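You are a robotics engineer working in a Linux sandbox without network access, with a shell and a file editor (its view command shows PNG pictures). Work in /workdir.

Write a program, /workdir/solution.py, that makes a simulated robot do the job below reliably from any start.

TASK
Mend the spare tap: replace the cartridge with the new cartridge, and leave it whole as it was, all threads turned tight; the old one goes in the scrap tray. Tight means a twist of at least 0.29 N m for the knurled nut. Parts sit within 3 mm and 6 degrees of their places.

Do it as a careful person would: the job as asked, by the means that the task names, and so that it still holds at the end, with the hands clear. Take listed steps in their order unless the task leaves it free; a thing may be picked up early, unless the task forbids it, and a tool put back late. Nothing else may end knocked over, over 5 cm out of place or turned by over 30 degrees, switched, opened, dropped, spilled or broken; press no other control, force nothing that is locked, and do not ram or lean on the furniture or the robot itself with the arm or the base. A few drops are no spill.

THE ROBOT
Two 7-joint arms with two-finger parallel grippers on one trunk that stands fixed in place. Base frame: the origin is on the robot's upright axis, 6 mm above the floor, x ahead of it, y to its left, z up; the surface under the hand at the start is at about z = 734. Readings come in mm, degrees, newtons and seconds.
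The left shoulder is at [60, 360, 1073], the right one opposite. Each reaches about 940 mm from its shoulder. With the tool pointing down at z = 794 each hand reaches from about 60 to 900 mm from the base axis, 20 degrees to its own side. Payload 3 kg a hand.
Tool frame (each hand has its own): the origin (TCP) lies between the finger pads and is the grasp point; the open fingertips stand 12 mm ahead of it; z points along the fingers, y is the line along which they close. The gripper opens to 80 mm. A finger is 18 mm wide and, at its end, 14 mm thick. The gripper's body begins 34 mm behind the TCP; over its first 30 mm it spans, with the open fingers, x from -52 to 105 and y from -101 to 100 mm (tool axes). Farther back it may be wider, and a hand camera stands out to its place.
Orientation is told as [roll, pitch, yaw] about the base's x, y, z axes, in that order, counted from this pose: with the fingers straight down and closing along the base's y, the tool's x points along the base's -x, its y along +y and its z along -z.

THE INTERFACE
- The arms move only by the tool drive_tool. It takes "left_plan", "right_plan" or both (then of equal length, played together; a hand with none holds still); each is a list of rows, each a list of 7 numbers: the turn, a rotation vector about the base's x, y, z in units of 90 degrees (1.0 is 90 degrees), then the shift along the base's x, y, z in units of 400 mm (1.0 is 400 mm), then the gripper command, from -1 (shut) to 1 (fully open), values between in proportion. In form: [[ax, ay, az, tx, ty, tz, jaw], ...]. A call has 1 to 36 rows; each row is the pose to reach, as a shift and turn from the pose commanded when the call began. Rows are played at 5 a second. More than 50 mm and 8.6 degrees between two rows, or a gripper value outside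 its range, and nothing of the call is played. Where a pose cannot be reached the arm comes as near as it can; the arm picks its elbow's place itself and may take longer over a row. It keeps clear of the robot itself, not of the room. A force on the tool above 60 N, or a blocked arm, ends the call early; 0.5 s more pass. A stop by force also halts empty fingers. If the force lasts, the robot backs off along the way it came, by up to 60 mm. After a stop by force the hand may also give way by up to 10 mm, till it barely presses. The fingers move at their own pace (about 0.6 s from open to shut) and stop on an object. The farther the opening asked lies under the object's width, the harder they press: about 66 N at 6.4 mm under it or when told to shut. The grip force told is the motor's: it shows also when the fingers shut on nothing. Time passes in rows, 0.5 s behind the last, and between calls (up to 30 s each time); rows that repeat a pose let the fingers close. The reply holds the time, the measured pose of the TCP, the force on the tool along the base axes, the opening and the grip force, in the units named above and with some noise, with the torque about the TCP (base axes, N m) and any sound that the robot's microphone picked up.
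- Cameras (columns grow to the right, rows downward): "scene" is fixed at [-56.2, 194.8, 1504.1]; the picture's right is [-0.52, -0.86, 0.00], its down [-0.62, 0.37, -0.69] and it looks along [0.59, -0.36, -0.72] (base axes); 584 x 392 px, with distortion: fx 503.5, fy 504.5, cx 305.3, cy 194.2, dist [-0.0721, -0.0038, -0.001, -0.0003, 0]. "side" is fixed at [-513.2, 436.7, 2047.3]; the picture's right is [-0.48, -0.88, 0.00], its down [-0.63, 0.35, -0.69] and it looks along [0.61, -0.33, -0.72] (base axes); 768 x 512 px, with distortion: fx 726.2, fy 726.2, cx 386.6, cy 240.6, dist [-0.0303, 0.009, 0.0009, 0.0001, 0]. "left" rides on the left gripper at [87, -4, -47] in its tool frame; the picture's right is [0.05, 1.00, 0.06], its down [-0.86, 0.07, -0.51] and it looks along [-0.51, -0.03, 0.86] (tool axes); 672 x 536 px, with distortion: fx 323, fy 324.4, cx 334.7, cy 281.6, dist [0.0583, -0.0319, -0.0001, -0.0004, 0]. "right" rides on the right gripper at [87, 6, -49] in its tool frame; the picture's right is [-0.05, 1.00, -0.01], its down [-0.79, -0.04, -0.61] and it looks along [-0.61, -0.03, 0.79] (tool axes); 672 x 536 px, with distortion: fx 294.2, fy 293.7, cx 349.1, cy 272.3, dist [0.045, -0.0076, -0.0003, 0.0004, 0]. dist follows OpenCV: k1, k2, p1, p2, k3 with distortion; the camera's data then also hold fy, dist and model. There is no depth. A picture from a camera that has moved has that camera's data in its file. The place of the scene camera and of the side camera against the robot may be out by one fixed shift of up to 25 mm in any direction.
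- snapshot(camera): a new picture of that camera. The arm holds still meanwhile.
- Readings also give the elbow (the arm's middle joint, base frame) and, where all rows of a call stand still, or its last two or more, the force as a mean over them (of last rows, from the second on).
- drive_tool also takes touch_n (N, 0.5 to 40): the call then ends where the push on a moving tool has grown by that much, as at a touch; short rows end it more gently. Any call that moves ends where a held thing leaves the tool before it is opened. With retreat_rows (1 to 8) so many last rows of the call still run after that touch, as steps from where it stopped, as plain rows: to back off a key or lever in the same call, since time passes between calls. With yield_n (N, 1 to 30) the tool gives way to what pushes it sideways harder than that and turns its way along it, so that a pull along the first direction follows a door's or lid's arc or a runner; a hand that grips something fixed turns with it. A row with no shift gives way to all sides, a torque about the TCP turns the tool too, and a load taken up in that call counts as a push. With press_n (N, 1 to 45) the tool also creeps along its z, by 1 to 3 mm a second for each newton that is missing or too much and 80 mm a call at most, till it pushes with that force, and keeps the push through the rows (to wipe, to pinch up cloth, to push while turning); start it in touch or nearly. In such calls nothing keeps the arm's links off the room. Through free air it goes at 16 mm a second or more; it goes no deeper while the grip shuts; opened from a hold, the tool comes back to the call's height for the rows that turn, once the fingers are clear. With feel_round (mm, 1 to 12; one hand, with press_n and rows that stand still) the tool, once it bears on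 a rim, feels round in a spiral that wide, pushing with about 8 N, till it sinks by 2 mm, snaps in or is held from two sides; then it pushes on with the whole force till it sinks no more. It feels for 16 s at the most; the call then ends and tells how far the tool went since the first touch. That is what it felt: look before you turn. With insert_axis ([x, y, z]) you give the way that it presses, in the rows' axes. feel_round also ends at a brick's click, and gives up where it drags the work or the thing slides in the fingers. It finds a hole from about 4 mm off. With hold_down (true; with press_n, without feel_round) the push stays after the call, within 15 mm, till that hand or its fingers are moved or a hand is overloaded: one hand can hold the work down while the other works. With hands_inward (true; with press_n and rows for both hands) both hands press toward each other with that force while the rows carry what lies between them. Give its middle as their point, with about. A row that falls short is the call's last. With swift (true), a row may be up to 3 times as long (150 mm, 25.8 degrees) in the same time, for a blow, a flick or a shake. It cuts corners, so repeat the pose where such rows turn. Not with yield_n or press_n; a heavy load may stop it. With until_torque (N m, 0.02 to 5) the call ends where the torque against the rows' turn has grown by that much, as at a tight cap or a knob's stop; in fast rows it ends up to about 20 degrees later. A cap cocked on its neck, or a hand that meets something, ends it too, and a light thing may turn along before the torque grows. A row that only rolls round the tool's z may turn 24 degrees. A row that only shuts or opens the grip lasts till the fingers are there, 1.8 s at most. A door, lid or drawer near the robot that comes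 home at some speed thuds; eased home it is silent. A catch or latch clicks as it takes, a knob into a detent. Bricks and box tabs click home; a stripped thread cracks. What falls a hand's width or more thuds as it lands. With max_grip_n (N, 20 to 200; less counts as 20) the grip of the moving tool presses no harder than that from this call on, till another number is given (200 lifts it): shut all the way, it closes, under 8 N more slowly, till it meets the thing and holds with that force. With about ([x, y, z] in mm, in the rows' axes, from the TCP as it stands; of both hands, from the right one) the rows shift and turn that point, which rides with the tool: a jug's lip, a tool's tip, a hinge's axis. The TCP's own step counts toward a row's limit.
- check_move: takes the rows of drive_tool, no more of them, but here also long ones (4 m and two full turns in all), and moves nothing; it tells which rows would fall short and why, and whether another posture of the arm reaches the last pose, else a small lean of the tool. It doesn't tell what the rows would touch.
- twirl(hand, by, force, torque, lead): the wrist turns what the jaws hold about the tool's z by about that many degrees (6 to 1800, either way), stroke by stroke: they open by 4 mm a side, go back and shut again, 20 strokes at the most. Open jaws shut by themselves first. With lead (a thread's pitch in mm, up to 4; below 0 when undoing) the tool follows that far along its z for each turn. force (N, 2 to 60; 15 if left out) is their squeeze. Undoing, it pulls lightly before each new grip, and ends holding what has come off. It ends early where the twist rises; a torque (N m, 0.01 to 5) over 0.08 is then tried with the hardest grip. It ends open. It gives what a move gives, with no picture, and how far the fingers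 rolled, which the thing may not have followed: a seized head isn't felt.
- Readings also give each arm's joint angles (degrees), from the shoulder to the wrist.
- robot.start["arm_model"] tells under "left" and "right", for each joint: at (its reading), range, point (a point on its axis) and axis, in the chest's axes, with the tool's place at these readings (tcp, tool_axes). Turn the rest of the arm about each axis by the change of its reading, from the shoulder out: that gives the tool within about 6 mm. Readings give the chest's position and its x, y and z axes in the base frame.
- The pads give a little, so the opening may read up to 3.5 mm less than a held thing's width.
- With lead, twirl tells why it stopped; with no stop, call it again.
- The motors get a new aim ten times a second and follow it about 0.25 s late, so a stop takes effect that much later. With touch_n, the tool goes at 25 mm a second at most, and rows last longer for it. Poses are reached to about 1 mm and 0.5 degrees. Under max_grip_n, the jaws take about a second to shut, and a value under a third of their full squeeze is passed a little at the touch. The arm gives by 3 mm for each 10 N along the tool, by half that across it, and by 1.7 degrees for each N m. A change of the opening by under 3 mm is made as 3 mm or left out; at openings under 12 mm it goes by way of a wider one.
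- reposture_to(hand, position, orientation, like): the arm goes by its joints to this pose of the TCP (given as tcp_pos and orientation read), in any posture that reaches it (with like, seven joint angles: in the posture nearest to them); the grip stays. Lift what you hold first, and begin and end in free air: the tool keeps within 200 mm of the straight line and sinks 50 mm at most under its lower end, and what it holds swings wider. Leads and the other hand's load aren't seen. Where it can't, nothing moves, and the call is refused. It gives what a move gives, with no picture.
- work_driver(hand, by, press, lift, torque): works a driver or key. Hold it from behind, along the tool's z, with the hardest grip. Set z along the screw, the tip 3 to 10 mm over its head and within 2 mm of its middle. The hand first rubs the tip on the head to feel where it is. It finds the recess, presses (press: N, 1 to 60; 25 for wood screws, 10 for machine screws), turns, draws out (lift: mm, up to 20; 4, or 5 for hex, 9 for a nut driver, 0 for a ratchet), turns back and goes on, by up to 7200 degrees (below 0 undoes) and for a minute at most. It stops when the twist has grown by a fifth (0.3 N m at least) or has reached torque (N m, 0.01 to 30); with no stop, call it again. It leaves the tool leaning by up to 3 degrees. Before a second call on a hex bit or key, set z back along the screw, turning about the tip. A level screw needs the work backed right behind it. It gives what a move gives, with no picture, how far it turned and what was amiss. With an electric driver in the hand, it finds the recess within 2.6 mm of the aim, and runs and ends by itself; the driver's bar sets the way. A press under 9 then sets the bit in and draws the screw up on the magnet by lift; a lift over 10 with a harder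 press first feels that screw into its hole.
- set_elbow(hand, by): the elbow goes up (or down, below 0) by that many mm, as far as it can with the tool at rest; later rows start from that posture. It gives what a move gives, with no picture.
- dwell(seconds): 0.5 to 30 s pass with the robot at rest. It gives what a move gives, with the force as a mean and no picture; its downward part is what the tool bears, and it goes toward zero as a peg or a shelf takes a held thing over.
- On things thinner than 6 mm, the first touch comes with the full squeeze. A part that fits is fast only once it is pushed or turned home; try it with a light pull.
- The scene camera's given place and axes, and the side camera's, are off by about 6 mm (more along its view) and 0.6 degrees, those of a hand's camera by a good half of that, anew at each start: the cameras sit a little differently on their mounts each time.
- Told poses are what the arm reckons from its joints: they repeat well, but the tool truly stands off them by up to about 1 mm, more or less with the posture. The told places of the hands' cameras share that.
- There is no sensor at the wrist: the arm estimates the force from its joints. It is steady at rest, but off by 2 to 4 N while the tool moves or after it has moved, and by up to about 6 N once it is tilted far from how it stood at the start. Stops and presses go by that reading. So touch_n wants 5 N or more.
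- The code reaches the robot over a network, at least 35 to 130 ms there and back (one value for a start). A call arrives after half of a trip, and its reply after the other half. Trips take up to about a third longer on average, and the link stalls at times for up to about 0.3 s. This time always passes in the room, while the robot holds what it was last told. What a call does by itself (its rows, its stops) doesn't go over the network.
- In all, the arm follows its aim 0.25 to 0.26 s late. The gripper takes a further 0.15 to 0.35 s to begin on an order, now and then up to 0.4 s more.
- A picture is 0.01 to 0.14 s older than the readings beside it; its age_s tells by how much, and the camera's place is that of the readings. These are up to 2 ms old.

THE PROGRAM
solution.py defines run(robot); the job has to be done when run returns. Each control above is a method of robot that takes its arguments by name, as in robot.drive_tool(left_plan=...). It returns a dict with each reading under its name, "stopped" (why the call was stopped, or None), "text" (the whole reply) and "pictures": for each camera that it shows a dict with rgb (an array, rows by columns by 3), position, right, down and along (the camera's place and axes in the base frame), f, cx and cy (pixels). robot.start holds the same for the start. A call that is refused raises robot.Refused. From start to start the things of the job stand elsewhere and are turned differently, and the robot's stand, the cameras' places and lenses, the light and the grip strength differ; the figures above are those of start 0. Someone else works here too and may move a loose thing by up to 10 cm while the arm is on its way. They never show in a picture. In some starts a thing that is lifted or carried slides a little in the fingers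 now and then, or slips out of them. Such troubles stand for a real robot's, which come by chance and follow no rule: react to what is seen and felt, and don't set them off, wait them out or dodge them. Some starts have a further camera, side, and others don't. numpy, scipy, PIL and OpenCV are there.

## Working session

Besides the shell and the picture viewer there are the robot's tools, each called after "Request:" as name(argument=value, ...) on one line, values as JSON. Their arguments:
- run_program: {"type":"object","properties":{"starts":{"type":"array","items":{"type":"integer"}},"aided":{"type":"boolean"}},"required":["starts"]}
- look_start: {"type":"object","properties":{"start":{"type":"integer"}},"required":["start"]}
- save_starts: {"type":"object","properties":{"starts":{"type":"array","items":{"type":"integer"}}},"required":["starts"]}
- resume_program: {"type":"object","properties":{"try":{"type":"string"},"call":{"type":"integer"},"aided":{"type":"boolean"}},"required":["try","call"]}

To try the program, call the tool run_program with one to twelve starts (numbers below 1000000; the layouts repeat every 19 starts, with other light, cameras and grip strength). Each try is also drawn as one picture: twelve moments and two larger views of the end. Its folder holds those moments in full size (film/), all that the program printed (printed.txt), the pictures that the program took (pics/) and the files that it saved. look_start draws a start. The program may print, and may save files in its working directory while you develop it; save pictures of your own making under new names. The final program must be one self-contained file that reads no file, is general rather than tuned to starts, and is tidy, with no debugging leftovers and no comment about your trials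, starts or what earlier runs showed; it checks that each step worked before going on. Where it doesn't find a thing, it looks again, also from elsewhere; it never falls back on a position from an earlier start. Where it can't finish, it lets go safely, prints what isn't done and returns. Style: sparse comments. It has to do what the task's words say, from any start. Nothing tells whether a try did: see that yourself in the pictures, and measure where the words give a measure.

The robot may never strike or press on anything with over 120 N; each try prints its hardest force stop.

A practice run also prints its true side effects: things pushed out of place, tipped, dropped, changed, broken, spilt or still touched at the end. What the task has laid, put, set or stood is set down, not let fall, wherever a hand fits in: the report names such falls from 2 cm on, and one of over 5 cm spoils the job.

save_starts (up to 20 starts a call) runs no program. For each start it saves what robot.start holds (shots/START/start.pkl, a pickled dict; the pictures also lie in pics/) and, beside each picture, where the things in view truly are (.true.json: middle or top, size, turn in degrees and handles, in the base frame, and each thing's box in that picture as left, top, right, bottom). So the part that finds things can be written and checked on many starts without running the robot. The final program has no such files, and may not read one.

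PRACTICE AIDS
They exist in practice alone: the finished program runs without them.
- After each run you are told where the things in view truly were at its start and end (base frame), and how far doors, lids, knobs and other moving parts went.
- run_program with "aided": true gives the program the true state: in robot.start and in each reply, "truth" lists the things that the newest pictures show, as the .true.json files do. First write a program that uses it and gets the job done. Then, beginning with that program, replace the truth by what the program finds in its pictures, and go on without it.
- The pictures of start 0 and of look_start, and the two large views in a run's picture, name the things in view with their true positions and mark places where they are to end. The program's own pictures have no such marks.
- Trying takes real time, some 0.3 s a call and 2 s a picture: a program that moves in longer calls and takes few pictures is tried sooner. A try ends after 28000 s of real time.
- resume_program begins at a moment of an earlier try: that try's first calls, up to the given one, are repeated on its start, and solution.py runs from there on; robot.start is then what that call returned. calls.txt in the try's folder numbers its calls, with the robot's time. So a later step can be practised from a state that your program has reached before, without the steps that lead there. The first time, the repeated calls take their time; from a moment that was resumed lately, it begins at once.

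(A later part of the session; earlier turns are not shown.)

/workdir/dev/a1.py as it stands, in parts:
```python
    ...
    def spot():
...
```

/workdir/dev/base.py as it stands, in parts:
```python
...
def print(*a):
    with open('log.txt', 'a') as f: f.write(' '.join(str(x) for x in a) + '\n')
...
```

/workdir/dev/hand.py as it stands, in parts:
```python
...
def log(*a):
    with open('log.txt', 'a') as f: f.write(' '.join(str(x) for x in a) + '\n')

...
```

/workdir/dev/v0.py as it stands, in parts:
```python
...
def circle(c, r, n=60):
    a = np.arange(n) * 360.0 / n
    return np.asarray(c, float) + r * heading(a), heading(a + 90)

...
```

View /workdir/my/m1.png

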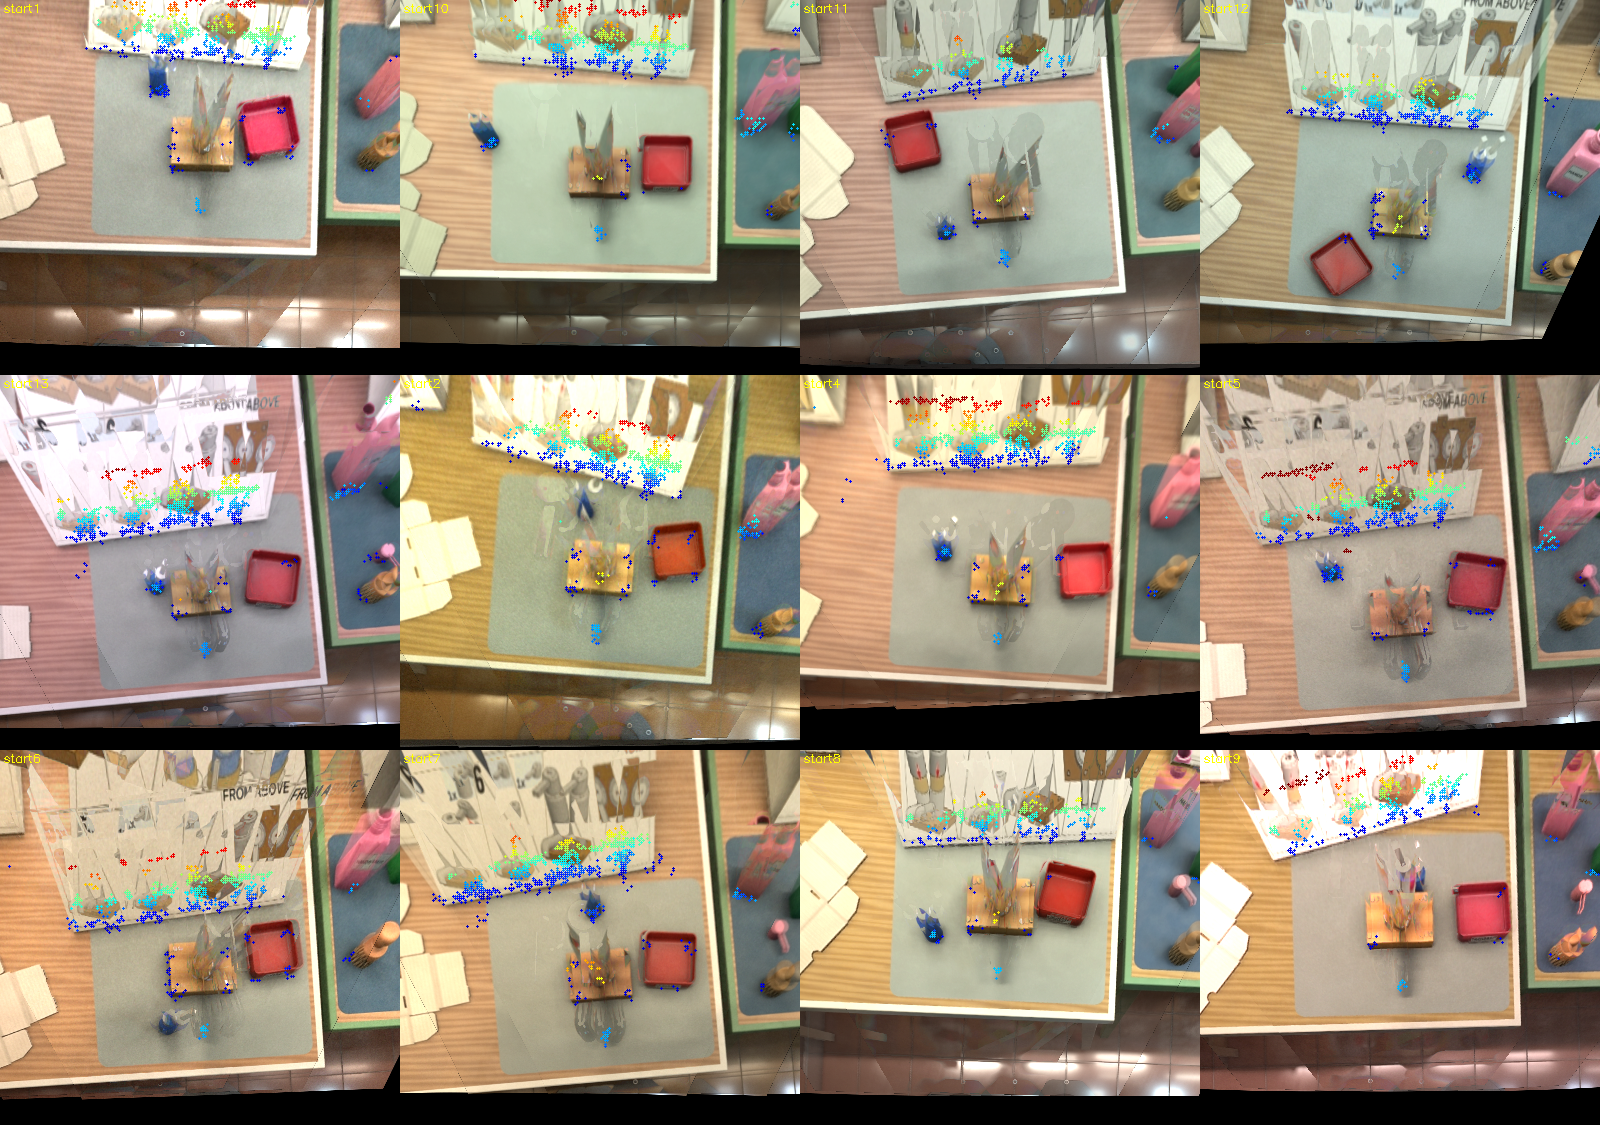

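```bash
cd /workdir && for n in 1 2 4 5 10 11 12; do echo == $n; grep -E " (pull|insert) " runs/012_start$n/log.txt | sed -E 's/ t=[0-9.]+//; s/ o=\[[^]]*\]//; s/p=\[[^,]*, [^,]*, /z=/; s/The push on the tool.*grew/grew/' | cut -c1-215 | sed -E 's/stopped[^:]*: //' | tail -9 | awk 'NR!=6 && NR!=7 && NR!=4'| cut -c1-200; done 2>&1 | cut -c1-190 | head -60
```

```text
== 1
29 l pull z=898.9] e=[0.1, -0.2, -0.1] F=[0.0, 0.8, -1.7] Tz=-0.07 w=40.0 g=62 heard: pop mixer handle:[568, 2, 896] y-91 t0
45 l pull z=869.1] e=[-0.2, -0.4, 0.1] F=[0.1, -0.9, -0.8] Tz=-0.05 w=52.1 g=62 heard: pop cover dome:[601, 1, 855] y-91 t0
123 l pull z=897.0] e=[-0.1, 0.0, 1.0] F=[-0.3, 0.6, -1.4] Tz=0.08 w=9.0 g=62 cartridge:[599, 1, 869] y-91 t0
168 l insert z=849.7] e=[0.1, -0.7, 0.0] F=[-0.9, 0.3, -0.8] Tz=0.11 w=33.6 g=30 the force on the tool changed by as much as was asked; the  thrust ring:[602, 0, 841] y-91 t0
238 l insert z=878.3] e=[-1.1, -0.5, 14.4] F=[-12.5, 7.1, 26.9] Tz=0.03 w=40.0 g=61 heard: snap mixer handle:[568, 1, 876] y-91 t0
== 2
29 l pull z=903.4] e=[-0.1, -0.3, -0.2] F=[-0.3, 0.1, -3.2] Tz=-0.09 w=41.4 g=36 heard: pop mixer handle:[473, 65, 901] y-94 t0
45 l pull z=872.4] e=[0.2, 0.2, -0.4] F=[0.0, 1.7, -0.8] Tz=-0.02 w=54.0 g=36 heard: pop cover dome:[507, 62, 858] y-94 t0
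130 l pull z=901.7] e=[0.5, -0.2, 0.6] F=[0.2, 2.3, -4.2] Tz=-0.02 w=9.1 g=36 cartridge:[505, 62, 873] y-94 t0
175 l insert z=855.9] e=[0.3, -0.6, 0.0] F=[-0.7, 1.1, -1.8] Tz=-0.01 w=34.4 g=26 the force on the tool changed by as much as was asked; the  thrust ring:[507, 62, 845] y-94 t0
266 l insert z=881.3] e=[0.4, -0.3, 0.0] F=[-2.2, 1.5, -0.4] Tz=0.08 w=41.6 g=36 heard: snap the force on the tool changed by as much as was asked; the  mixer handle:[472, 64, 881] y-9
== 4
29 l pull z=901.5] e=[-0.2, 0.0, 0.1] F=[-0.4, 0.6, -1.9] Tz=-0.12 w=39.0 g=54 heard: pop mixer handle:[451, 22, 899] y-93 t0
45 l pull z=872.1] e=[0.1, -0.4, -0.1] F=[0.6, -0.5, -0.8] Tz=0.05 w=50.8 g=54 heard: pop cover dome:[483, 20, 859] y-93 t0
131 l pull z=898.4] e=[0.0, -0.3, 0.5] F=[0.5, 0.8, -0.2] Tz=0.02 w=8.8 g=54 cartridge:[483, 20, 871] y-93 t1
176 l insert z=853.7] e=[1.0, 0.0, 0.0] F=[0.2, 0.7, 0.5] Tz=0.15 w=32.5 g=26 the force on the tool changed by as much as was asked; the  new cartridge:[482, 20, 841] y-93 t0 thrust ri
249 l insert z=881.7] e=[0.3, 0.0, 0.0] F=[-0.5, 0.0, 4.4] Tz=0.01 w=39.2 g=54 the force on the tool changed by as much as was asked; the  mixer handle:[452, 21, 880] y-93 t0
== 5
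29 l pull z=898.9] e=[-0.2, 0.2, -0.2] F=[-0.7, -1.9, -1.7] Tz=-0.13 w=39.9 g=62 heard: pop mixer handle:[387, 46, 897] y-85 t0
45 l pull z=869.4] e=[-0.6, 0.2, -0.0] F=[0.0, 0.6, -0.8] Tz=-0.07 w=51.8 g=63 heard: pop cover dome:[419, 48, 856] y-85 t0
123 l pull z=896.8] e=[-0.1, 0.1, 0.8] F=[0.6, -1.7, -0.8] Tz=-0.03 w=8.8 g=63 cartridge:[418, 48, 869] y-85 t0
168 l insert z=850.8] e=[-0.2, 0.4, 0.0] F=[-0.2, 0.3, 0.0] Tz=0.08 w=33.2 g=31 the force on the tool changed by as much as was asked; the  thrust ring:[419, 48, 842] y-85 t0
246 l insert z=877.8] e=[0.6, 0.3, 0.0] F=[-0.1, -2.2, 2.2] Tz=-0.06 w=39.9 g=63 heard: snap the force on the tool changed by as much as was asked; the  mixer handle:[387, 45, 877] y-8
== 10
29 l pull z=895.2] e=[-0.8, -0.1, -0.1] F=[0.3, 0.3, -3.7] Tz=-0.02 w=39.4 g=49 heard: pop mixer handle:[514, 84, 894] y-91 t0
45 l pull z=866.1] e=[0.1, 0.6, 0.3] F=[-1.4, 0.7, -2.4] Tz=0.1 w=51.2 g=50 heard: pop cover dome:[547, 84, 853] y-91 t0
130 l pull z=891.8] e=[0.1, 0.0, -0.1] F=[-0.1, 0.8, -4.1] Tz=0.19 w=8.7 g=50 cartridge:[545, 83, 865] y-91 t0
175 l insert z=847.0] e=[-0.1, 0.1, 0.0] F=[-2.2, 2.1, 3.6] Tz=-0.05 w=32.8 g=29 the force on the tool changed by as much as was asked; the  thrust ring:[546, 83, 839] y-91 t0
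250 l insert z=875.9] e=[0.8, -0.1, 0.0] F=[-0.7, -0.1, 3.6] Tz=0.0 w=39.5 g=49 the force on the tool changed by as much as was asked; the  cover dome:[547, 83, 834] y-91 t0 mixer hand
== 11
29 l pull z=893.7] e=[-0.2, 0.2, 0.3] F=[-1.0, 0.0, -3.2] Tz=-0.18 w=38.8 g=67 heard: pop mixer handle:[467, -36, 891] y-86 t0
45 l pull z=864.2] e=[0.2, -0.9, -0.0] F=[2.0, -1.2, -0.6] Tz=-0.19 w=50.8 g=67 heard: pop cover dome:[499, -35, 851] y-86 t0
128 l pull z=891.2] e=[0.5, -0.9, 1.3] F=[-2.1, 0.2, 2.4] Tz=0.03 w=8.4 g=67 cartridge:[498, -35, 865] y-86 t0
173 l insert z=845.3] e=[0.1, -0.7, 0.0] F=[-0.1, -0.3, 2.9] Tz=0.2 w=32.4 g=26 the force on the tool changed by as much as was asked; the  new cartridge:[498, -34, 834] y-86 t0 thrust
247 l insert z=873.4] e=[0.5, -0.3, 14.6] F=[-9.8, 4.2, 36.3] Tz=0.07 w=38.8 g=67 mixer handle:[468, -37, 872] y-86 t0
== 12
29 l pull z=892.2] e=[0.2, 0.0, -0.6] F=[-0.4, 2.5, 0.2] Tz=-0.17 w=37.8 g=60 heard: pop mixer handle:[437, -52, 890] y-94 t0
45 l pull z=864.0] e=[-0.1, 0.0, -0.5] F=[-2.1, 1.8, -0.4] Tz=-0.14 w=49.3 g=60 heard: pop cover dome:[468, -54, 851] y-94 t0
121 l pull z=890.4] e=[0.0, -0.4, 1.6] F=[-2.6, 2.8, -1.3] Tz=-0.06 w=8.3 g=60 cartridge:[467, -55, 865] y-94 t2
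166 l insert z=849.7] e=[0.5, -0.5, 0.0] F=[-0.5, 0.8, 2.6] Tz=0.03 w=31.4 g=28 the force on the tool changed by as much as was asked; the  thrust ring:[468, -55, 838] y-94 t0
237 l insert z=873.0] e=[0.2, 0.5, 0.0] F=[-2.5, 1.3, 1.4] Tz=-0.04 w=37.8 g=60 heard: snap the force on the tool changed by as much as was asked; the  mixer handle:[437, -52, 871] y-9
```

```bash
cd /workdir && mkdir -p src && cat > src/a_vision.py <<'EOF'
"""Strips a mixer tap, swaps its cartridge and builds it up again.

Lengths are in mm, angles in degrees. Sizes are nominal and multiplied by the scale seen on the tap.
A yaw is the way a hand faces; a part has the yaw of a hand whose camera is on its lever or rib side.
"""
from dataclasses import dataclass
from functools import cached_property
from itertools import combinations

import cv2
import numpy as np
from scipy.optimize import least_squares, minimize
from scipy.spatial import cKDTree
from scipy.spatial.transform import Rotation

X, Y, Z = np.eye(3)


def unit(v):
    return v / np.maximum(np.linalg.norm(v, axis=-1, keepdims=True), 1e-9)


def wrap(angle, span=360.0):
    return (angle + span / 2) % span - span / 2


def heading(yaw):
    a = np.radians(yaw)
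    return np.stack([np.cos(a), np.sin(a), 0 * a], -1)


def bearing(v):
    return np.degrees(np.arctan2(v[1], v[0]))


def turned(yaw, pitch=0.0, roll=0.0):
    return Rotation.from_euler('ZYX', [yaw, pitch, roll], degrees=True).as_matrix()


def at(xy, z):
    return np.array([xy[0], xy[1], z], float)


def apart(a, b):
    return np.linalg.norm(np.asarray(a)[..., :2] - np.asarray(b)[..., :2], axis=-1)


def spread(half, step):
    n = int(half / step)
    return step * np.arange(-n, n + 1)


def lattice(xs, ys, zs=(0.0,)):
    return np.stack(np.meshgrid(xs, ys, zs, indexing='ij'), -1).reshape(-1, 3).astype(float)


@dataclass
class Pose:
    pos: np.ndarray
    rot: np.ndarray
    score: float = 0.0

    @property
    def yaw(self):
        return bearing(self.rot[:, 1]) - 90


class View:
    """A picture of a hand camera. mount is the shared correction of that camera's place and axes."""

    def __init__(self, picture, mount):
        self.rgb, self.mount = np.ascontiguousarray(picture['rgb'], np.uint8), mount
        self.told_eye = np.array(picture['position'], float)
        self.told_axes = np.column_stack([picture['right'], picture['down'], picture['along']])
        self.f = picture['f']
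        self.lens = np.array([[self.f, 0, picture['cx']], [0, picture.get('fy', self.f), picture['cy']], [0, 0, 1]])
        self.dist = np.array(picture.get('dist', np.zeros(5)), float)

    @property
    def eye(self):
        return self.told_eye + self.told_axes @ self.mount[:3]

    @property
    def axes(self):
        return self.told_axes @ cv2.Rodrigues(np.radians(self.mount[3:]))[0]

    def project(self, points):
        local = ((points - self.eye) @ self.axes).astype(np.float32)
        depth = np.maximum(local[..., 2], 1)
        x, y = local[..., 0] / depth, local[..., 1] / depth
        k1, k2, p1, p2 = self.dist[:4].tolist()
        r2 = np.minimum(x * x + y * y, 2.5)
        gain = 1 + r2 * (k1 + k2 * r2) + 2 * (p1 * y + p2 * x)
        (fx, _, cx), (_, fy, cy) = self.lens[:2].tolist()
        return np.stack([(x * gain + p2 * r2) * fx + cx, (y * gain + p1 * r2) * fy + cy], -1)

    def rays(self, pixels):
        flat = cv2.undistortPoints(np.asarray(pixels, float).reshape(-1, 1, 2), self.lens, self.dist)[:, 0]
        return unit(np.column_stack([flat, np.ones(len(flat))])) @ self.axes.T

    def read(self, image, points):
        """Values of an image at rows by columns of points in the room; nan outside the picture."""
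        return cv2.remap(image, self.project(points), None, cv2.INTER_LINEAR, borderValue=(np.nan,) * 4)

    @cached_property
    def smooth(self):
        return cv2.GaussianBlur(self.rgb.astype(np.float32), (0, 0), 0.7)

    @cached_property
    def tone(self):
        """Logarithms of brightness, of red over green and of blue over green."""
        r, g, b = cv2.split(np.log(cv2.GaussianBlur(self.smooth, (0, 0), 0.8) + 4))
        return cv2.merge([(r + g + b) / 3, r - g, b - g])

    @cached_property
    def edges(self):
        """Doubled-angle gradient, of length near 1 on the crest of any clear edge."""
        gx, gy = cv2.Scharr(self.smooth, -1, 1, 0), cv2.Scharr(self.smooth, -1, 0, 1)
        energy = (gx * gx + gy * gy).sum(2)
        crest = cv2.dilate(energy, np.ones((5, 5))) + 5 * float(np.percentile(energy, 35)) + 1
        return cv2.merge([(gx * gx - gy * gy).sum(2) / crest, (2 * gx * gy).sum(2) / crest])

    @cached_property
    def features(self):
        grey = cv2.cvtColor(self.rgb, cv2.COLOR_RGB2GRAY)
        grey = cv2.convertScaleAbs(grey, alpha=200 / max(np.percentile(grey, 95), 1))
        spots, marks = cv2.SIFT_create(3000, contrastThreshold=0.012).detectAndCompute(grey, None)
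        return np.array([spot.pt for spot in spots]) - 0.25, marks


class Shape:
    """The edges of a thing standing on its origin, each with the normals of the faces that show it."""

    def __init__(self, gap=1.5):
        self.gap, self.points, self.walls = gap, np.zeros((0, 4, 3)), []

    def add(self, *columns):
        self.points = np.vstack([self.points, np.stack(np.broadcast_arrays(*columns), 1)])
        return self

    def rim(self, radius, height, face, wall=True, side=0.0):
        angles = np.linspace(0, 360, max(18, int(6.3 * radius / self.gap)), endpoint=False)
        out = heading(angles)
        return self.add(radius * out + height * Z + side * Y, heading(angles + 90), face * Z, wall * out)

    def wall(self, radius, low, high):
        self.walls += [(radius, h) for h in np.arange(low + 1, high - 0.5, self.gap)]
        return self

    def line(self, a, b, face, other):
        a, b = np.array(a, float), np.array(b, float)
        return self.add(np.linspace(a, b, 3 + int(np.linalg.norm(b - a) / self.gap))[1:-1], unit(b - a), face, other)

    def slab(self, half_x, half_y, height, face=1):
        for out, along in ((half_x * X, half_y * Y), (half_y * Y, half_x * X)):
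            for middle in (height * Z + out, height * Z - out):
                self.line(middle - along, middle + along, face * Z, face * Z)
        return self

    def post(self, half, low, high):
        for x, y in ((1, 1), (1, -1), (-1, 1), (-1, -1)):
            self.line((x * half, y * half, low), (x * half, y * half, high), x * X, y * Y)
        return self.slab(half, half, high)

    def outline(self, eye):
        facing = np.einsum('nkj,nj->nk', self.points[:, 2:], unit(eye - self.points[:, 0]))
        shown = self.points[facing.max(1) > 0.08]
        radius, height = np.reshape(self.walls, (-1, 2)).T
        swing = np.degrees(np.arccos(np.minimum(radius / max(np.hypot(*eye[:2]), 1e-6), 1)))
        limbs = [(radius[:, None] * heading(bearing(eye) + way * swing) + height[:, None] * Z)[swing > 20]
                 for way in (1, -1)]
        return np.vstack([shown[:, 0], *limbs]), np.vstack([shown[:, 1], np.tile(Z, (2 * len(limbs[0]), 1))])


def agreement(shape, scale, views, pos, rot, shifts=np.zeros((1, 3))):
    """How well the pictures' edges follow the shape at each shift from a pose; about 0.6 for a match."""
    total, count = 0.0, 0
    for view in views:
        points, along = shape.outline((view.eye - pos) @ rot / scale)
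        points = pos + scale * points @ rot.T
        u, v = unit(view.project(points + 0.5 * along @ rot.T) - view.project(points)).T
        normals = np.column_stack([v * v - u * u, -2 * u * v]).ravel()
        if len(points):
            found = view.read(view.edges, points + shifts[:, None])
            total = total + np.nan_to_num(found).reshape(len(shifts), -1) @ normals
            count += len(points)
    return total / max(count, 1) + np.zeros(len(shifts))


def refine(shape, scale, views, pose, ways=(X, Y), spins=()):
    """The best pose nearby, free to shift along ways and to turn about spins."""
    def moved(x):
        turn = np.radians(3 * x[len(ways):] @ np.reshape(spins, (-1, 3)))
        return pose.pos + x[:len(ways)] @ np.array(ways), cv2.Rodrigues(turn)[0] @ pose.rot

    n = len(ways) + len(spins)
    best = minimize(lambda x: -agreement(shape, scale, views, *moved(x))[0], np.zeros(n), method='Nelder-Mead',
                    options=dict(initial_simplex=0.6 * np.eye(n + 1, n, -1), xatol=0.03, fatol=1e-3))
    return Pose(*moved(best.x), -best.fun)


def search(shape, scale, views, starts, reach, rise=0.0, spins=(), keep=4):
    """The best pose within reach (sideways) and rise (upright) of any of the starting poses."""
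    found = []
    for start in starts:
        step = 1.3 * np.mean([np.linalg.norm(start.pos - view.eye) / view.f for view in views])
        tile = min(reach, 20.0)
        shifts = lattice(spread(tile, step), spread(tile, step), spread(rise, step))
        tiles = spread(reach + tile - 1, 2 * tile) if tile else [0.0]
        for middle in start.pos + lattice(tiles, tiles):
            for some in np.array_split(shifts, 1 + len(shifts) // 4000):
                scores = agreement(shape, scale, views, middle, start.rot, some)
                found.append(Pose(middle + some[scores.argmax()], start.rot, scores.max()))
    found.sort(key=lambda pose: -pose.score)
    ways = [X, Y] * bool(reach) + [Z] * bool(rise)
    return max((refine(shape, scale, views, pose, ways, spins) for pose in found[:keep]), key=lambda p: p.score)


def all_round(pose, step, half=180):
    return [Pose(pose.pos, turned(yaw) @ pose.rot) for yaw in spread(half, step)]


def point_cloud(views):
    """Points of textured surfaces, triangulated between all pairs of pictures."""
    cloud = [np.zeros((0, 3))]
    for a, b in combinations([view for view in views if len(view.features[0]) > 1], 2):
        matches = cv2.BFMatcher().knnMatch(a.features[1], b.features[1], k=2)
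        pairs = np.array([(m.queryIdx, m.trainIdx) for m, n in matches if m.distance < 0.85 * n.distance])
        if not len(pairs):
            continue
        pa, pb = a.features[0][pairs[:, 0]], b.features[0][pairs[:, 1]]
        ra, rb, base = a.rays(pa), b.rays(pb), b.eye - a.eye
        cross = np.cross(ra, rb)
        sine2 = np.maximum((cross ** 2).sum(1), 1e-9)
        da, db = ((np.cross(base, ray) * cross).sum(1) / sine2 for ray in (rb, ra))
        meet = abs(cross @ base) / np.sqrt(sine2) < 0.004 * np.hypot(da, db)
        good = meet & (sine2 > 0.01) & (np.minimum(da, db) > 100) & (np.maximum(da, db) < 900) & (apart(pa, pb) > 3)
        cloud.append((a.eye + ra * da[:, None])[good])
    return np.vstack(cloud)


def hub_shape():
    return Shape().rim(16.9, 26, 1).rim(2.1, 26.1, 1, False, 3.96).rim(2.1, 26.1, 1, False, -3.96)


def handle_shape():
    shape = hub_shape().rim(20.7, 22, 1).wall(20.7, 0, 22).rim(20.7, 0, -1).slab(5, 5, 0, -1)
    for y in (8.2, -8.2):
        shape.line((-22, y, 20.3), (-84, y, 31.2), Z, -Z)
    return shape.line((-85.5, -7, 31.5), (-85.5, 7, 31.5), Z, -Z)


def barrel_shape():
    shape = Shape().rim(17.2, 0.5, -1).wall(17.2, 0, 37.5).rim(17.0, 38.3, 1)
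    return shape.rim(12.1, 39, 0).wall(12.1, 39, 49).rim(11.9, 49.2, 1)


def cartridge_shape():
    shape = barrel_shape().post(4.4, 50, 77)
    for y in (3.45, -3.45):
        shape.line((-19.9, y, 13.5), (-19.9, y, 35), -X, -X)
    return shape.line((-19.9, -3.4, 13.5), (-19.9, 3.4, 13.5), -X, -X)


HUB, HANDLE, BARREL, CARTRIDGE = hub_shape(), handle_shape(), barrel_shape(), cartridge_shape()
DOME = Shape().rim(8.75, 47.6, 1, False).rim(24.75, 45.6, 1).wall(26.5, 0, 41).rim(26.5, 0, -1).rim(24.7, 0, -1, False)
NUT = Shape().rim(12.5, 36.6, 1, False).rim(22.7, 36.4, 1).wall(23.5, 0, 35).rim(23.5, 0, -1).rim(21, 0, -1, False)
RING = Shape().rim(12.8, 9, 1, False).rim(17.2, 9, 1).wall(17.3, 0, 9).rim(17.3, 0, -1).rim(12.8, 0, -1, False)
PLATE = Shape(4.0).slab(44.3, 59, 19.6)
EOF
cat > dev/t/lib.py <<'EOF'
import sys, glob, pickle, re, time
exec(open('/workdir/src/a_vision.py').read())
def load(f, mount):
    d = pickle.load(open(f, 'rb')); d['rgb'] = cv2.imdecode(d['png'], 1)[..., ::-1]
    v = View(d, mount); v.d = d; v.name = f
    return v
NAMES={'handle':'mixer handle','dome':'cover dome','nut':'knurled nut','ring':'thrust ring','new':'new cartridge','old':'cartridge'}
def true(v,name,s):
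    t=v.d['truth'][NAMES[name]]; off={'handle':33,'new':1.5,'old':1.5}.get(name,0)*s
    return Pose(at(t['centre'],t['foot_top_z'][0])+off*heading(t['yaw']+90),turned(t['yaw']+90))
def draw(v,shape,s,pose,r=60,out=240):
    P,_=shape.outline((v.eye-pose.pos)@pose.rot/s); px=v.project(pose.pos+s*P@pose.rot.T); c=(px.max(0)+px.min(0))/2; r=max(np.ptp(px,axis=0))*.6
    k=out/(2*r); M=np.array([[1/k,0,c[0]-r],[0,1/k,c[1]-r]])
    im=cv2.warpAffine(v.rgb[...,::-1],M,(out,out),flags=cv2.WARP_INVERSE_MAP|cv2.INTER_CUBIC)
    im=cv2.convertScaleAbs(im,alpha=min(3,110/max(im.mean(),1)))
    for p in (px-c+r)*k: cv2.circle(im,(int(round(p[0])),int(round(p[1]))),0,(0,255,0),-1)
    return im[::-1,::-1].copy()
def tile(ims,cols,f):
    ims=ims+[0*ims[0]]*(-len(ims)%cols)
    cv2.imwrite(f,np.vstack([np.hstack(ims[i:i+cols]) for i in range(0,len(ims),cols)]))
EOF
cat > dev/t/parts.py <<'EOF'
exec(open('dev/t/lib.py').read())
ims=[]
for name,sh,full in (('handle',HUB,HANDLE),('dome',DOME,None),('nut',NUT,None),('ring',RING,None),('new',BARREL,CARTRIDGE)):
  for kind,reach,rise in (('far',120,0),('near',12,0),('held',4,6)):
    out=[];t0=time.time()
    for R in sorted(glob.glob('runs/012_start*')):
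        m,ax,top,s,yaw=pickle.load(open(R+'/cal.pk','rb')); z0=top-155*s
        for f in glob.glob(f'{R}/*_{name}_{kind}.pkl'):
            v=load(f,m); t=true(v,name,s)
            st=Pose(t.pos+[1.3,-.7,0] if rise else at(t.pos+[3.3,-2.1,0],z0),t.rot)
            p=search(sh,s,[v],[st],reach,rise)
            if full: p=search(full,s,[v],all_round(p,5),1,1 if rise else 0,[Z])
            d=(p.pos-t.pos)@turned(v.d['ori'][2])
            out.append(f"{R[14:]}:{p.score:.2f}({d[0]:.1f},{d[1]:.1f},{d[2]:.1f}"+(f",{wrap(p.yaw-t.yaw):.0f}°)" if full else ')'))
            if kind!='far' and len(out)<4: ims.append(draw(v,full or sh,s,p))
    print(name,kind,round((time.time()-t0)/len(out),1),'s',*out)
tile(ims,6,'my/m1.png')
EOF
python3 dev/t/parts.py
```

```text
handle far 0.3 s 1:0.42(0.5,-0.1,-0.5,-1°) 10:0.37(0.1,-0.3,-1.5,4°) 11:0.36(0.5,0.9,-1.0,3°) 12:0.33(-0.3,0.1,-1.4,2°) 13:0.34(1.2,-0.0,0.1,0°) 2:0.40(-0.8,-0.6,-0.0,-4°) 4:0.49(-0.4,-0.2,-1.0,-1°) 5:0.40(0.4,0.1,-1.0,3°) 7:0.42(0.5,0.3,-0.5,-1°) 9:0.15(10.9,57.4,0.4,-96°)
handle near 0.1 s 1:0.39(1.2,0.0,-0.5,0°) 10:0.37(1.2,-0.4,-1.5,1°) 11:0.33(1.4,0.9,-1.0,3°) 12:0.33(0.5,0.3,-1.4,-0°) 13:0.39(0.9,0.3,0.1,2°) 2:0.46(-0.4,-0.3,-0.0,0°) 4:0.51(0.5,-0.1,-1.0,0°) 5:0.43(0.6,0.1,-1.0,1°) 7:0.41(0.7,0.1,-0.5,-1°) 9:0.09(-9.2,-9.0,0.4,16°)
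handle held 0.2 s 1:0.33(1.0,-0.4,0.0,-0°) 10:0.35(0.8,-0.3,-0.4,1°) 11:0.35(0.6,0.1,0.0,1°) 12:0.30(0.3,0.7,0.1,-1°) 13:0.36(-0.7,0.0,1.7,-0°) 2:0.34(-0.6,-0.6,0.7,0°) 4:0.32(1.6,-0.3,-0.3,-0°) 5:0.31(-0.0,0.2,0.6,1°)
dome far 0.5 s 1:0.42(0.2,-0.4,-0.5) 10:0.42(0.8,0.1,-1.5) 11:0.43(-0.4,0.3,-1.0) 12:0.54(0.3,0.7,-1.4) 13:0.26(-0.0,0.6,0.1) 2:0.48(-0.6,-0.7,-0.0) 4:0.42(1.0,-0.2,-1.0) 5:0.39(1.2,-0.3,-1.0) 6:0.27(1.7,1.6,0.4) 7:0.53(0.3,0.8,-0.5) 9:0.18(130.8,-59.0,0.4)
dome near 0.0 s 1:0.33(1.2,-0.5,-0.5) 10:0.38(1.0,-0.2,-1.5) 11:0.41(0.7,0.3,-1.0) 12:0.43(0.5,0.8,-1.4) 13:0.38(1.1,1.1,0.1) 2:0.43(-0.1,-0.5,-0.0) 4:0.38(1.5,-0.6,-1.0) 5:0.35(1.3,-0.2,-1.0) 6:0.34(1.4,1.4,0.4) 7:0.54(0.5,0.1,-0.5) 9:0.41(0.6,-0.6,0.4)
dome held 0.1 s 1:0.45(0.7,0.3,1.2) 10:0.53(-0.3,-0.6,0.3) 11:0.52(-0.5,0.5,0.9) 12:0.35(-0.9,0.4,0.6) 13:0.46(-0.6,0.4,1.1) 2:0.41(-1.1,0.3,0.9) 4:0.51(0.7,0.1,-0.5) 5:0.45(-0.1,0.3,1.0) 7:0.43(-0.8,0.5,0.2) 9:0.41(-0.9,0.4,1.4)
nut far 0.5 s 1:0.62(0.1,-0.6,-0.5) 10:0.66(0.4,0.5,-1.5) 11:0.62(0.2,0.3,-1.0) 12:0.60(-0.2,0.4,-0.4) 13:0.67(-0.2,0.4,0.1) 2:0.58(-0.2,-2.0,1.0) 4:0.65(-0.6,-0.6,-1.0) 5:0.62(0.3,0.5,-1.0) 6:0.58(-0.8,-0.2,0.4) 7:0.65(0.3,0.1,0.5) 9:0.64(-0.4,0.5,0.4)
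nut near 0.0 s 1:0.60(0.6,-0.6,-0.5) 10:0.73(1.3,0.3,-1.5) 11:0.68(0.8,-0.1,-1.0) 12:0.68(0.1,0.4,-0.4) 13:0.70(0.3,0.5,0.1) 2:0.42(0.5,-1.5,1.0) 4:0.69(0.0,-0.7,-1.0) 5:0.61(0.2,0.4,-1.0) 6:0.62(-0.8,0.1,0.4) 7:0.61(0.2,0.9,0.5) 9:0.62(0.1,0.5,0.4)
nut held 0.1 s 1:0.52(1.5,0.0,-0.1) 10:0.62(0.6,-0.2,-0.2) 11:0.60(1.7,0.0,-0.2) 12:0.39(1.0,0.7,-0.1) 13:0.55(0.5,0.5,0.7) 2:0.51(-0.0,-0.2,-0.4) 4:0.61(1.5,0.4,-1.0) 5:0.58(0.9,0.0,-0.5) 6:0.54(0.6,0.4,0.2) 7:0.56(0.3,-0.1,-0.0) 9:0.55(1.0,-0.1,0.5)
ring far 0.3 s 1:0.48(0.4,0.1,-0.5) 10:0.64(0.3,-0.2,-1.5) 11:0.60(0.2,0.4,-1.0) 12:0.60(-1.2,0.5,-0.4) 13:0.60(-0.9,-0.5,0.1) 2:0.45(-0.1,-1.4,-0.0) 4:0.61(-0.6,-0.2,-1.0) 5:0.55(0.8,0.3,-1.0) 6:0.57(-0.5,-0.3,-0.6) 7:0.56(0.8,0.1,0.5) 9:0.53(0.4,-0.2,0.4)
ring near 0.0 s 1:0.49(0.8,-0.1,-0.5) 10:0.66(0.2,-0.7,-1.5) 11:0.55(1.7,0.2,-1.0) 12:0.57(-0.7,0.6,-0.4) 13:0.65(-0.2,-0.6,0.1) 2:0.48(-0.2,-0.7,-0.0) 4:0.66(-0.2,-0.4,-1.0) 5:0.53(0.9,0.5,-1.0) 6:0.49(-0.3,-0.2,-0.6) 7:0.59(0.3,0.4,0.5) 9:0.53(0.5,-0.1,0.4)
ring held 0.1 s 1:0.51(0.4,-0.4,0.8) 10:0.57(0.5,0.4,-0.1) 11:0.53(-0.3,0.4,0.3) 12:0.54(-0.6,0.2,-0.1) 13:0.54(-0.2,0.6,0.1) 2:0.43(-0.6,-0.3,1.2) 4:0.58(1.3,-0.0,-1.1) 5:0.49(-0.4,-0.1,0.5) 6:0.48(-1.3,-0.5,1.3) 7:0.53(-0.3,0.9,1.4) 9:0.53(0.3,0.2,1.3)
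new far 0.5 s 1:0.53(-0.5,-0.7,-0.5,-1°) 10:0.57(-0.4,0.2,-0.5,90°) 11:0.58(-0.6,0.4,-1.0,-180°) 12:0.59(0.3,-1.1,-0.4,-0°) 13:0.56(-0.5,-0.6,0.1,-0°) 2:0.48(0.8,0.5,-0.0,0°) 4:0.58(0.1,0.7,-1.0,0°) 5:0.55(-0.1,-0.5,-1.0,3°) 6:0.56(-0.5,-0.6,0.4,91°) 7:0.60(0.3,0.4,-0.5,-178°) 9:0.50(-0.7,-0.1,0.4,0°)
new near 0.1 s 1:0.52(-0.1,-0.7,-0.5,-1°) 10:0.54(-0.0,0.0,-0.5,0°) 11:0.56(0.1,0.6,-1.0,0°) 12:0.57(0.3,-0.7,-0.4,-0°) 13:0.58(-0.5,-0.4,0.1,-0°) 2:0.50(0.7,0.1,-0.0,0°) 4:0.58(0.4,0.4,-1.0,-0°) 5:0.42(-0.1,-0.6,-1.0,0°) 6:0.50(-0.1,-0.4,0.4,0°) 7:0.48(0.6,0.6,-0.5,0°) 9:0.49(-0.5,0.1,0.4,-1°)
new held 0.2 s 1:0.37(1.4,-0.7,-0.2,1°) 10:0.44(1.7,-0.1,-1.7,-0°) 11:0.42(0.6,0.8,-1.3,-0°) 12:0.41(0.9,0.6,-1.3,-0°) 13:0.42(0.7,-0.4,-1.0,-0°) 2:0.38(0.1,-0.7,-0.1,0°) 4:0.41(1.6,0.0,-1.3,-0°) 5:0.35(0.7,0.4,-0.7,-179°) 6:0.37(-0.4,-0.0,0.8,0°) 7:0.42(0.5,0.6,-0.4,-0°) 9:0.41(1.0,-0.1,0.1,-0°)
```

View /workdir/my/m1.png

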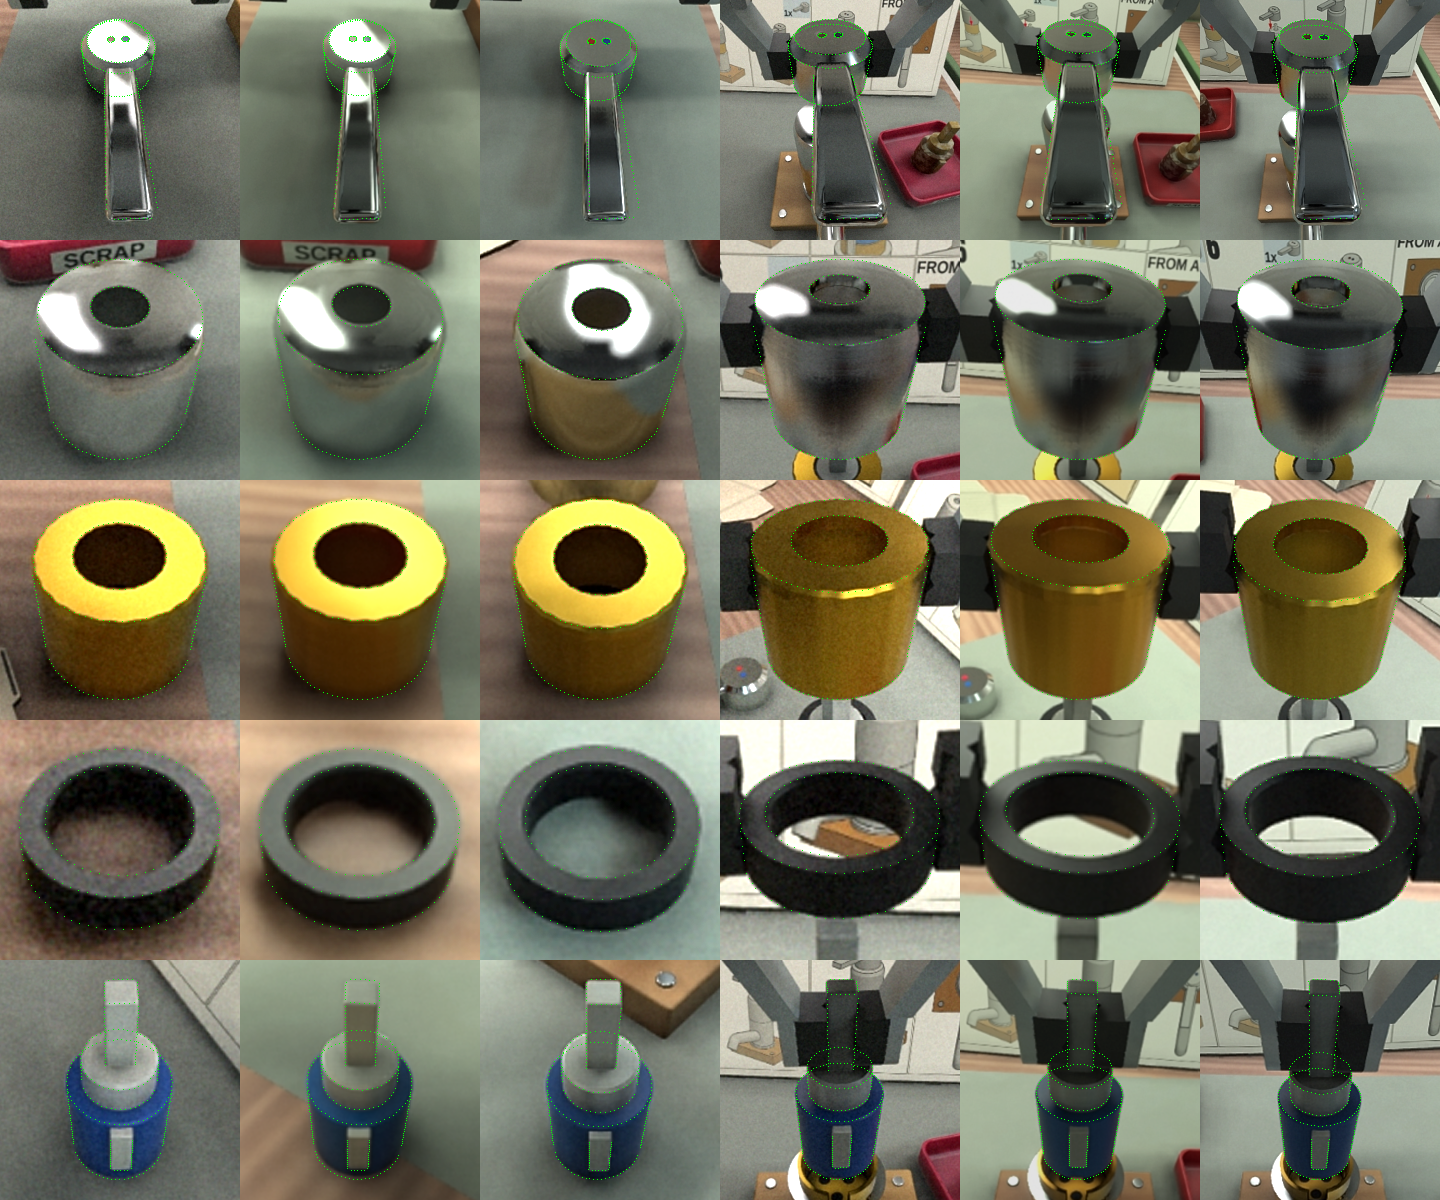

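```bash
cd /workdir
cat > dev/t/lever.py <<'EOF'
exec(open('dev/t/lib.py').read())
D=[]
for R in sorted(glob.glob('runs/012_start*')):
    m,ax,top,s,yaw=pickle.load(open(R+'/cal.pk','rb')); z0=top-155*s
    V=[load(f,m) for f in glob.glob(f'{R}/*_cal.pkl')]
    p=refine(PLATE,s,V,Pose(at(ax,z0),turned(yaw)),[X,Y,Z],[Z])
    print(R,(p.pos-at(ax,z0)).round(2),round(p.yaw-yaw,2),round(p.score,2))
    V+=[load(f,m) for f in glob.glob(f'{R}/*_handle_ref.pkl')]
    for v in V: v.edges; del v.smooth
    D.append((s,V,at(ax,top-26*s),p.rot))
def sh(x):
    w0,w1,h0,h1,xe,he,t=x; S=Shape()
    for k in (1,-1):
        S.line((-24,k*w0,h0),(-82,k*w1,h1),Z,Z); S.line((-24,k*w0,h0-t),(-82,k*w1,h1-t),k*Y,k*Y)
    return S.line((xe,-5,he),(xe,5,he),Z,Z)
f=lambda x:-np.mean([agreement(sh(x),s,V,p,r)[0] for s,V,p,r in D])
for x0 in ([8.2,7.5,20.6,31,-85.5,31.5,4],[8.5,7,21,30.5,-86,31,3],[6.5,6,23,32.5,-83.5,32.7,6],[8.2,8.2,21.5,31,-85.5,31.5,4]):
    r=minimize(f,x0,method='Nelder-Mead',options=dict(initial_simplex=x0+.4*np.eye(8,7,-1),maxfev=300)); print(r.x.round(2),r.fun)
EOF
python3 dev/t/lever.py
```

```text
runs/012_start1 [ 0.39 -0.31  0.02] -0.48 0.48
runs/012_start10 [0.42 0.17 0.41] 0.16 0.46
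runs/012_start11 [ 0.14  0.14 -0.29] 0.56 0.46
runs/012_start12 [-0.15 -0.1   0.06] -0.36 0.48
runs/012_start13 [ 0.06  0.08 -0.53] 0.39 0.48
runs/012_start2 [-0.02 -0.23  0.37] -0.36 0.48
runs/012_start4 [ 0.6   0.01 -0.58] -0.51 0.51
runs/012_start5 [ 0.29 -0.12  0.44] -0.37 0.4
runs/012_start6 [0.15 0.17 0.29] -0.26 0.47
runs/012_start7 [ 0.19 -0.01 -0.25] -0.04 0.46
runs/012_start8 [ 0.27 -0.42 -0.36] 0.46 0.45
runs/012_start9 [ 0.01  0.08 -0.09] 0.51 0.48
[  7.61   7.87  22.56  30.74 -85.5   31.44   3.43] -0.38915132979551953
[  7.82   6.63  22.33  32.23 -85.52  31.46   3.43] -0.3865822876493136
[  6.49   6.6   23.7   32.18 -83.53  32.73   6.43] -0.4094572539130847
[  7.83   6.62  22.32  32.25 -85.56  31.68   3.5 ] -0.38676566630601883
```

```bash
cd /workdir && cat > dev/t/dims.py <<'EOF'
exec(open('dev/t/lib.py').read())
from scipy.ndimage import maximum_filter
# per-edge radius/height over on-tap and just-lifted views
def data(name):
    D=[]
    for R in sorted(glob.glob('runs/012_start*')):
        m,ax,top,s,yaw=pickle.load(open(R+'/cal.pk','rb')); z0=top-154.5*s
        g=lambda k:[load(f,m) for f in glob.glob(f'{R}/*_{k}.pkl')]
        ref=g(name+'_ref')
        if not ref: continue
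        for v in ref+g(name+'_on')+g(name+'_up'):
            sh=np.zeros(3)
            if '_up' in v.name:
                sh=v.d['tcp']-ref[0].d['tcp']
                if abs(sh[2]-(true(v,name,s).pos[2]-true(ref[0],name,s).pos[2]))>1.2: continue
            p=at(ax,z0)+sh
            if name=='nut':
                q=search(NUT,s,[v],[Pose(p+85*s*Z,np.eye(3))],0,5); p=q.pos-82.1*s*Z
            v.edges; del v.smooth; D.append((v,s,p,turned(yaw)))
    return D
def best(D,mk,r0,h0,dh=1.5):
    G=[(np.mean([agreement(mk(r),s,[v],p+h0*s*Z,rot,spread(dh,.15)[:,None]*s*Z) for v,s,p,rot in D],0),r) for r in r0+spread(.9,.1)]
    sc,r=max(G,key=lambda g:g[0].max()); return f"r{r:.2f}@{h0+spread(dh,.15)[sc.argmax()]:.2f}({sc.max():.2f})"
top=lambda r:Shape().rim(r,0,1); bot=lambda r:Shape().rim(r,0,-1)
def far(r):
    S=Shape().rim(r,0,0); S.points[:,3]*=-1; return S
wall=lambda L:lambda r:Shape().wall(r,0,L)
for name,E in (('dome',[(top,8.75,127.5),(top,24.75,125.5),(bot,26.5,79.9),(far,8.75,124.5),(wall(40),26.5,80,0)]),
   ('nut',[(top,12.5,118.7),(top,22.7,118.5),(bot,23.5,82.1),(far,12.5,115),(wall(35),23.5,82,0)]),
   ('ring',[(top,12.8,114.7),(top,17.2,114.7),(bot,17.3,106),(wall(9),17.3,106,0)]),
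   ('old',[(top,11.9,116.7),(bot,12.1,106.5),(top,17,105.8),(bot,17.2,68),(wall(36),17.2,68,0),(wall(10),12.1,106.5,0),(lambda r:Shape().slab(r,r,0),4.4,144.5)]),
   ('handle',[(top,16.9,154.5),(top,20.7,150.5),(bot,20.7,128.5),(wall(22),20.7,128.5,0)])):
    D=data(name); print(name,len(D),*[best(D,*e) for e in E])
EOF
python3 dev/t/dims.py
```

```text
dome 33 r8.75@127.65(0.50) r24.75@125.50(0.39) r26.40@79.30(0.29) r9.65@126.00(0.12) r26.60@80.00(0.44)
nut 33 r12.40@118.70(0.53) r22.40@118.65(0.45) r23.50@82.40(0.49) r11.60@116.20(0.21) r23.50@82.00(0.48)
ring 33 r13.10@114.70(0.27) r17.30@114.70(0.34) r17.40@106.00(0.32) r17.20@106.00(0.33)
old 33 r11.00@117.90(0.17) r11.90@106.50(0.21) r17.30@105.05(0.24) r18.10@66.50(0.16) r17.20@68.00(0.32) r11.60@106.50(0.33) r4.00@144.50(0.29)
handle 23 r16.80@154.50(0.45) r20.90@150.65(0.12) r20.70@128.50(0.27) r20.70@128.50(0.16)
```

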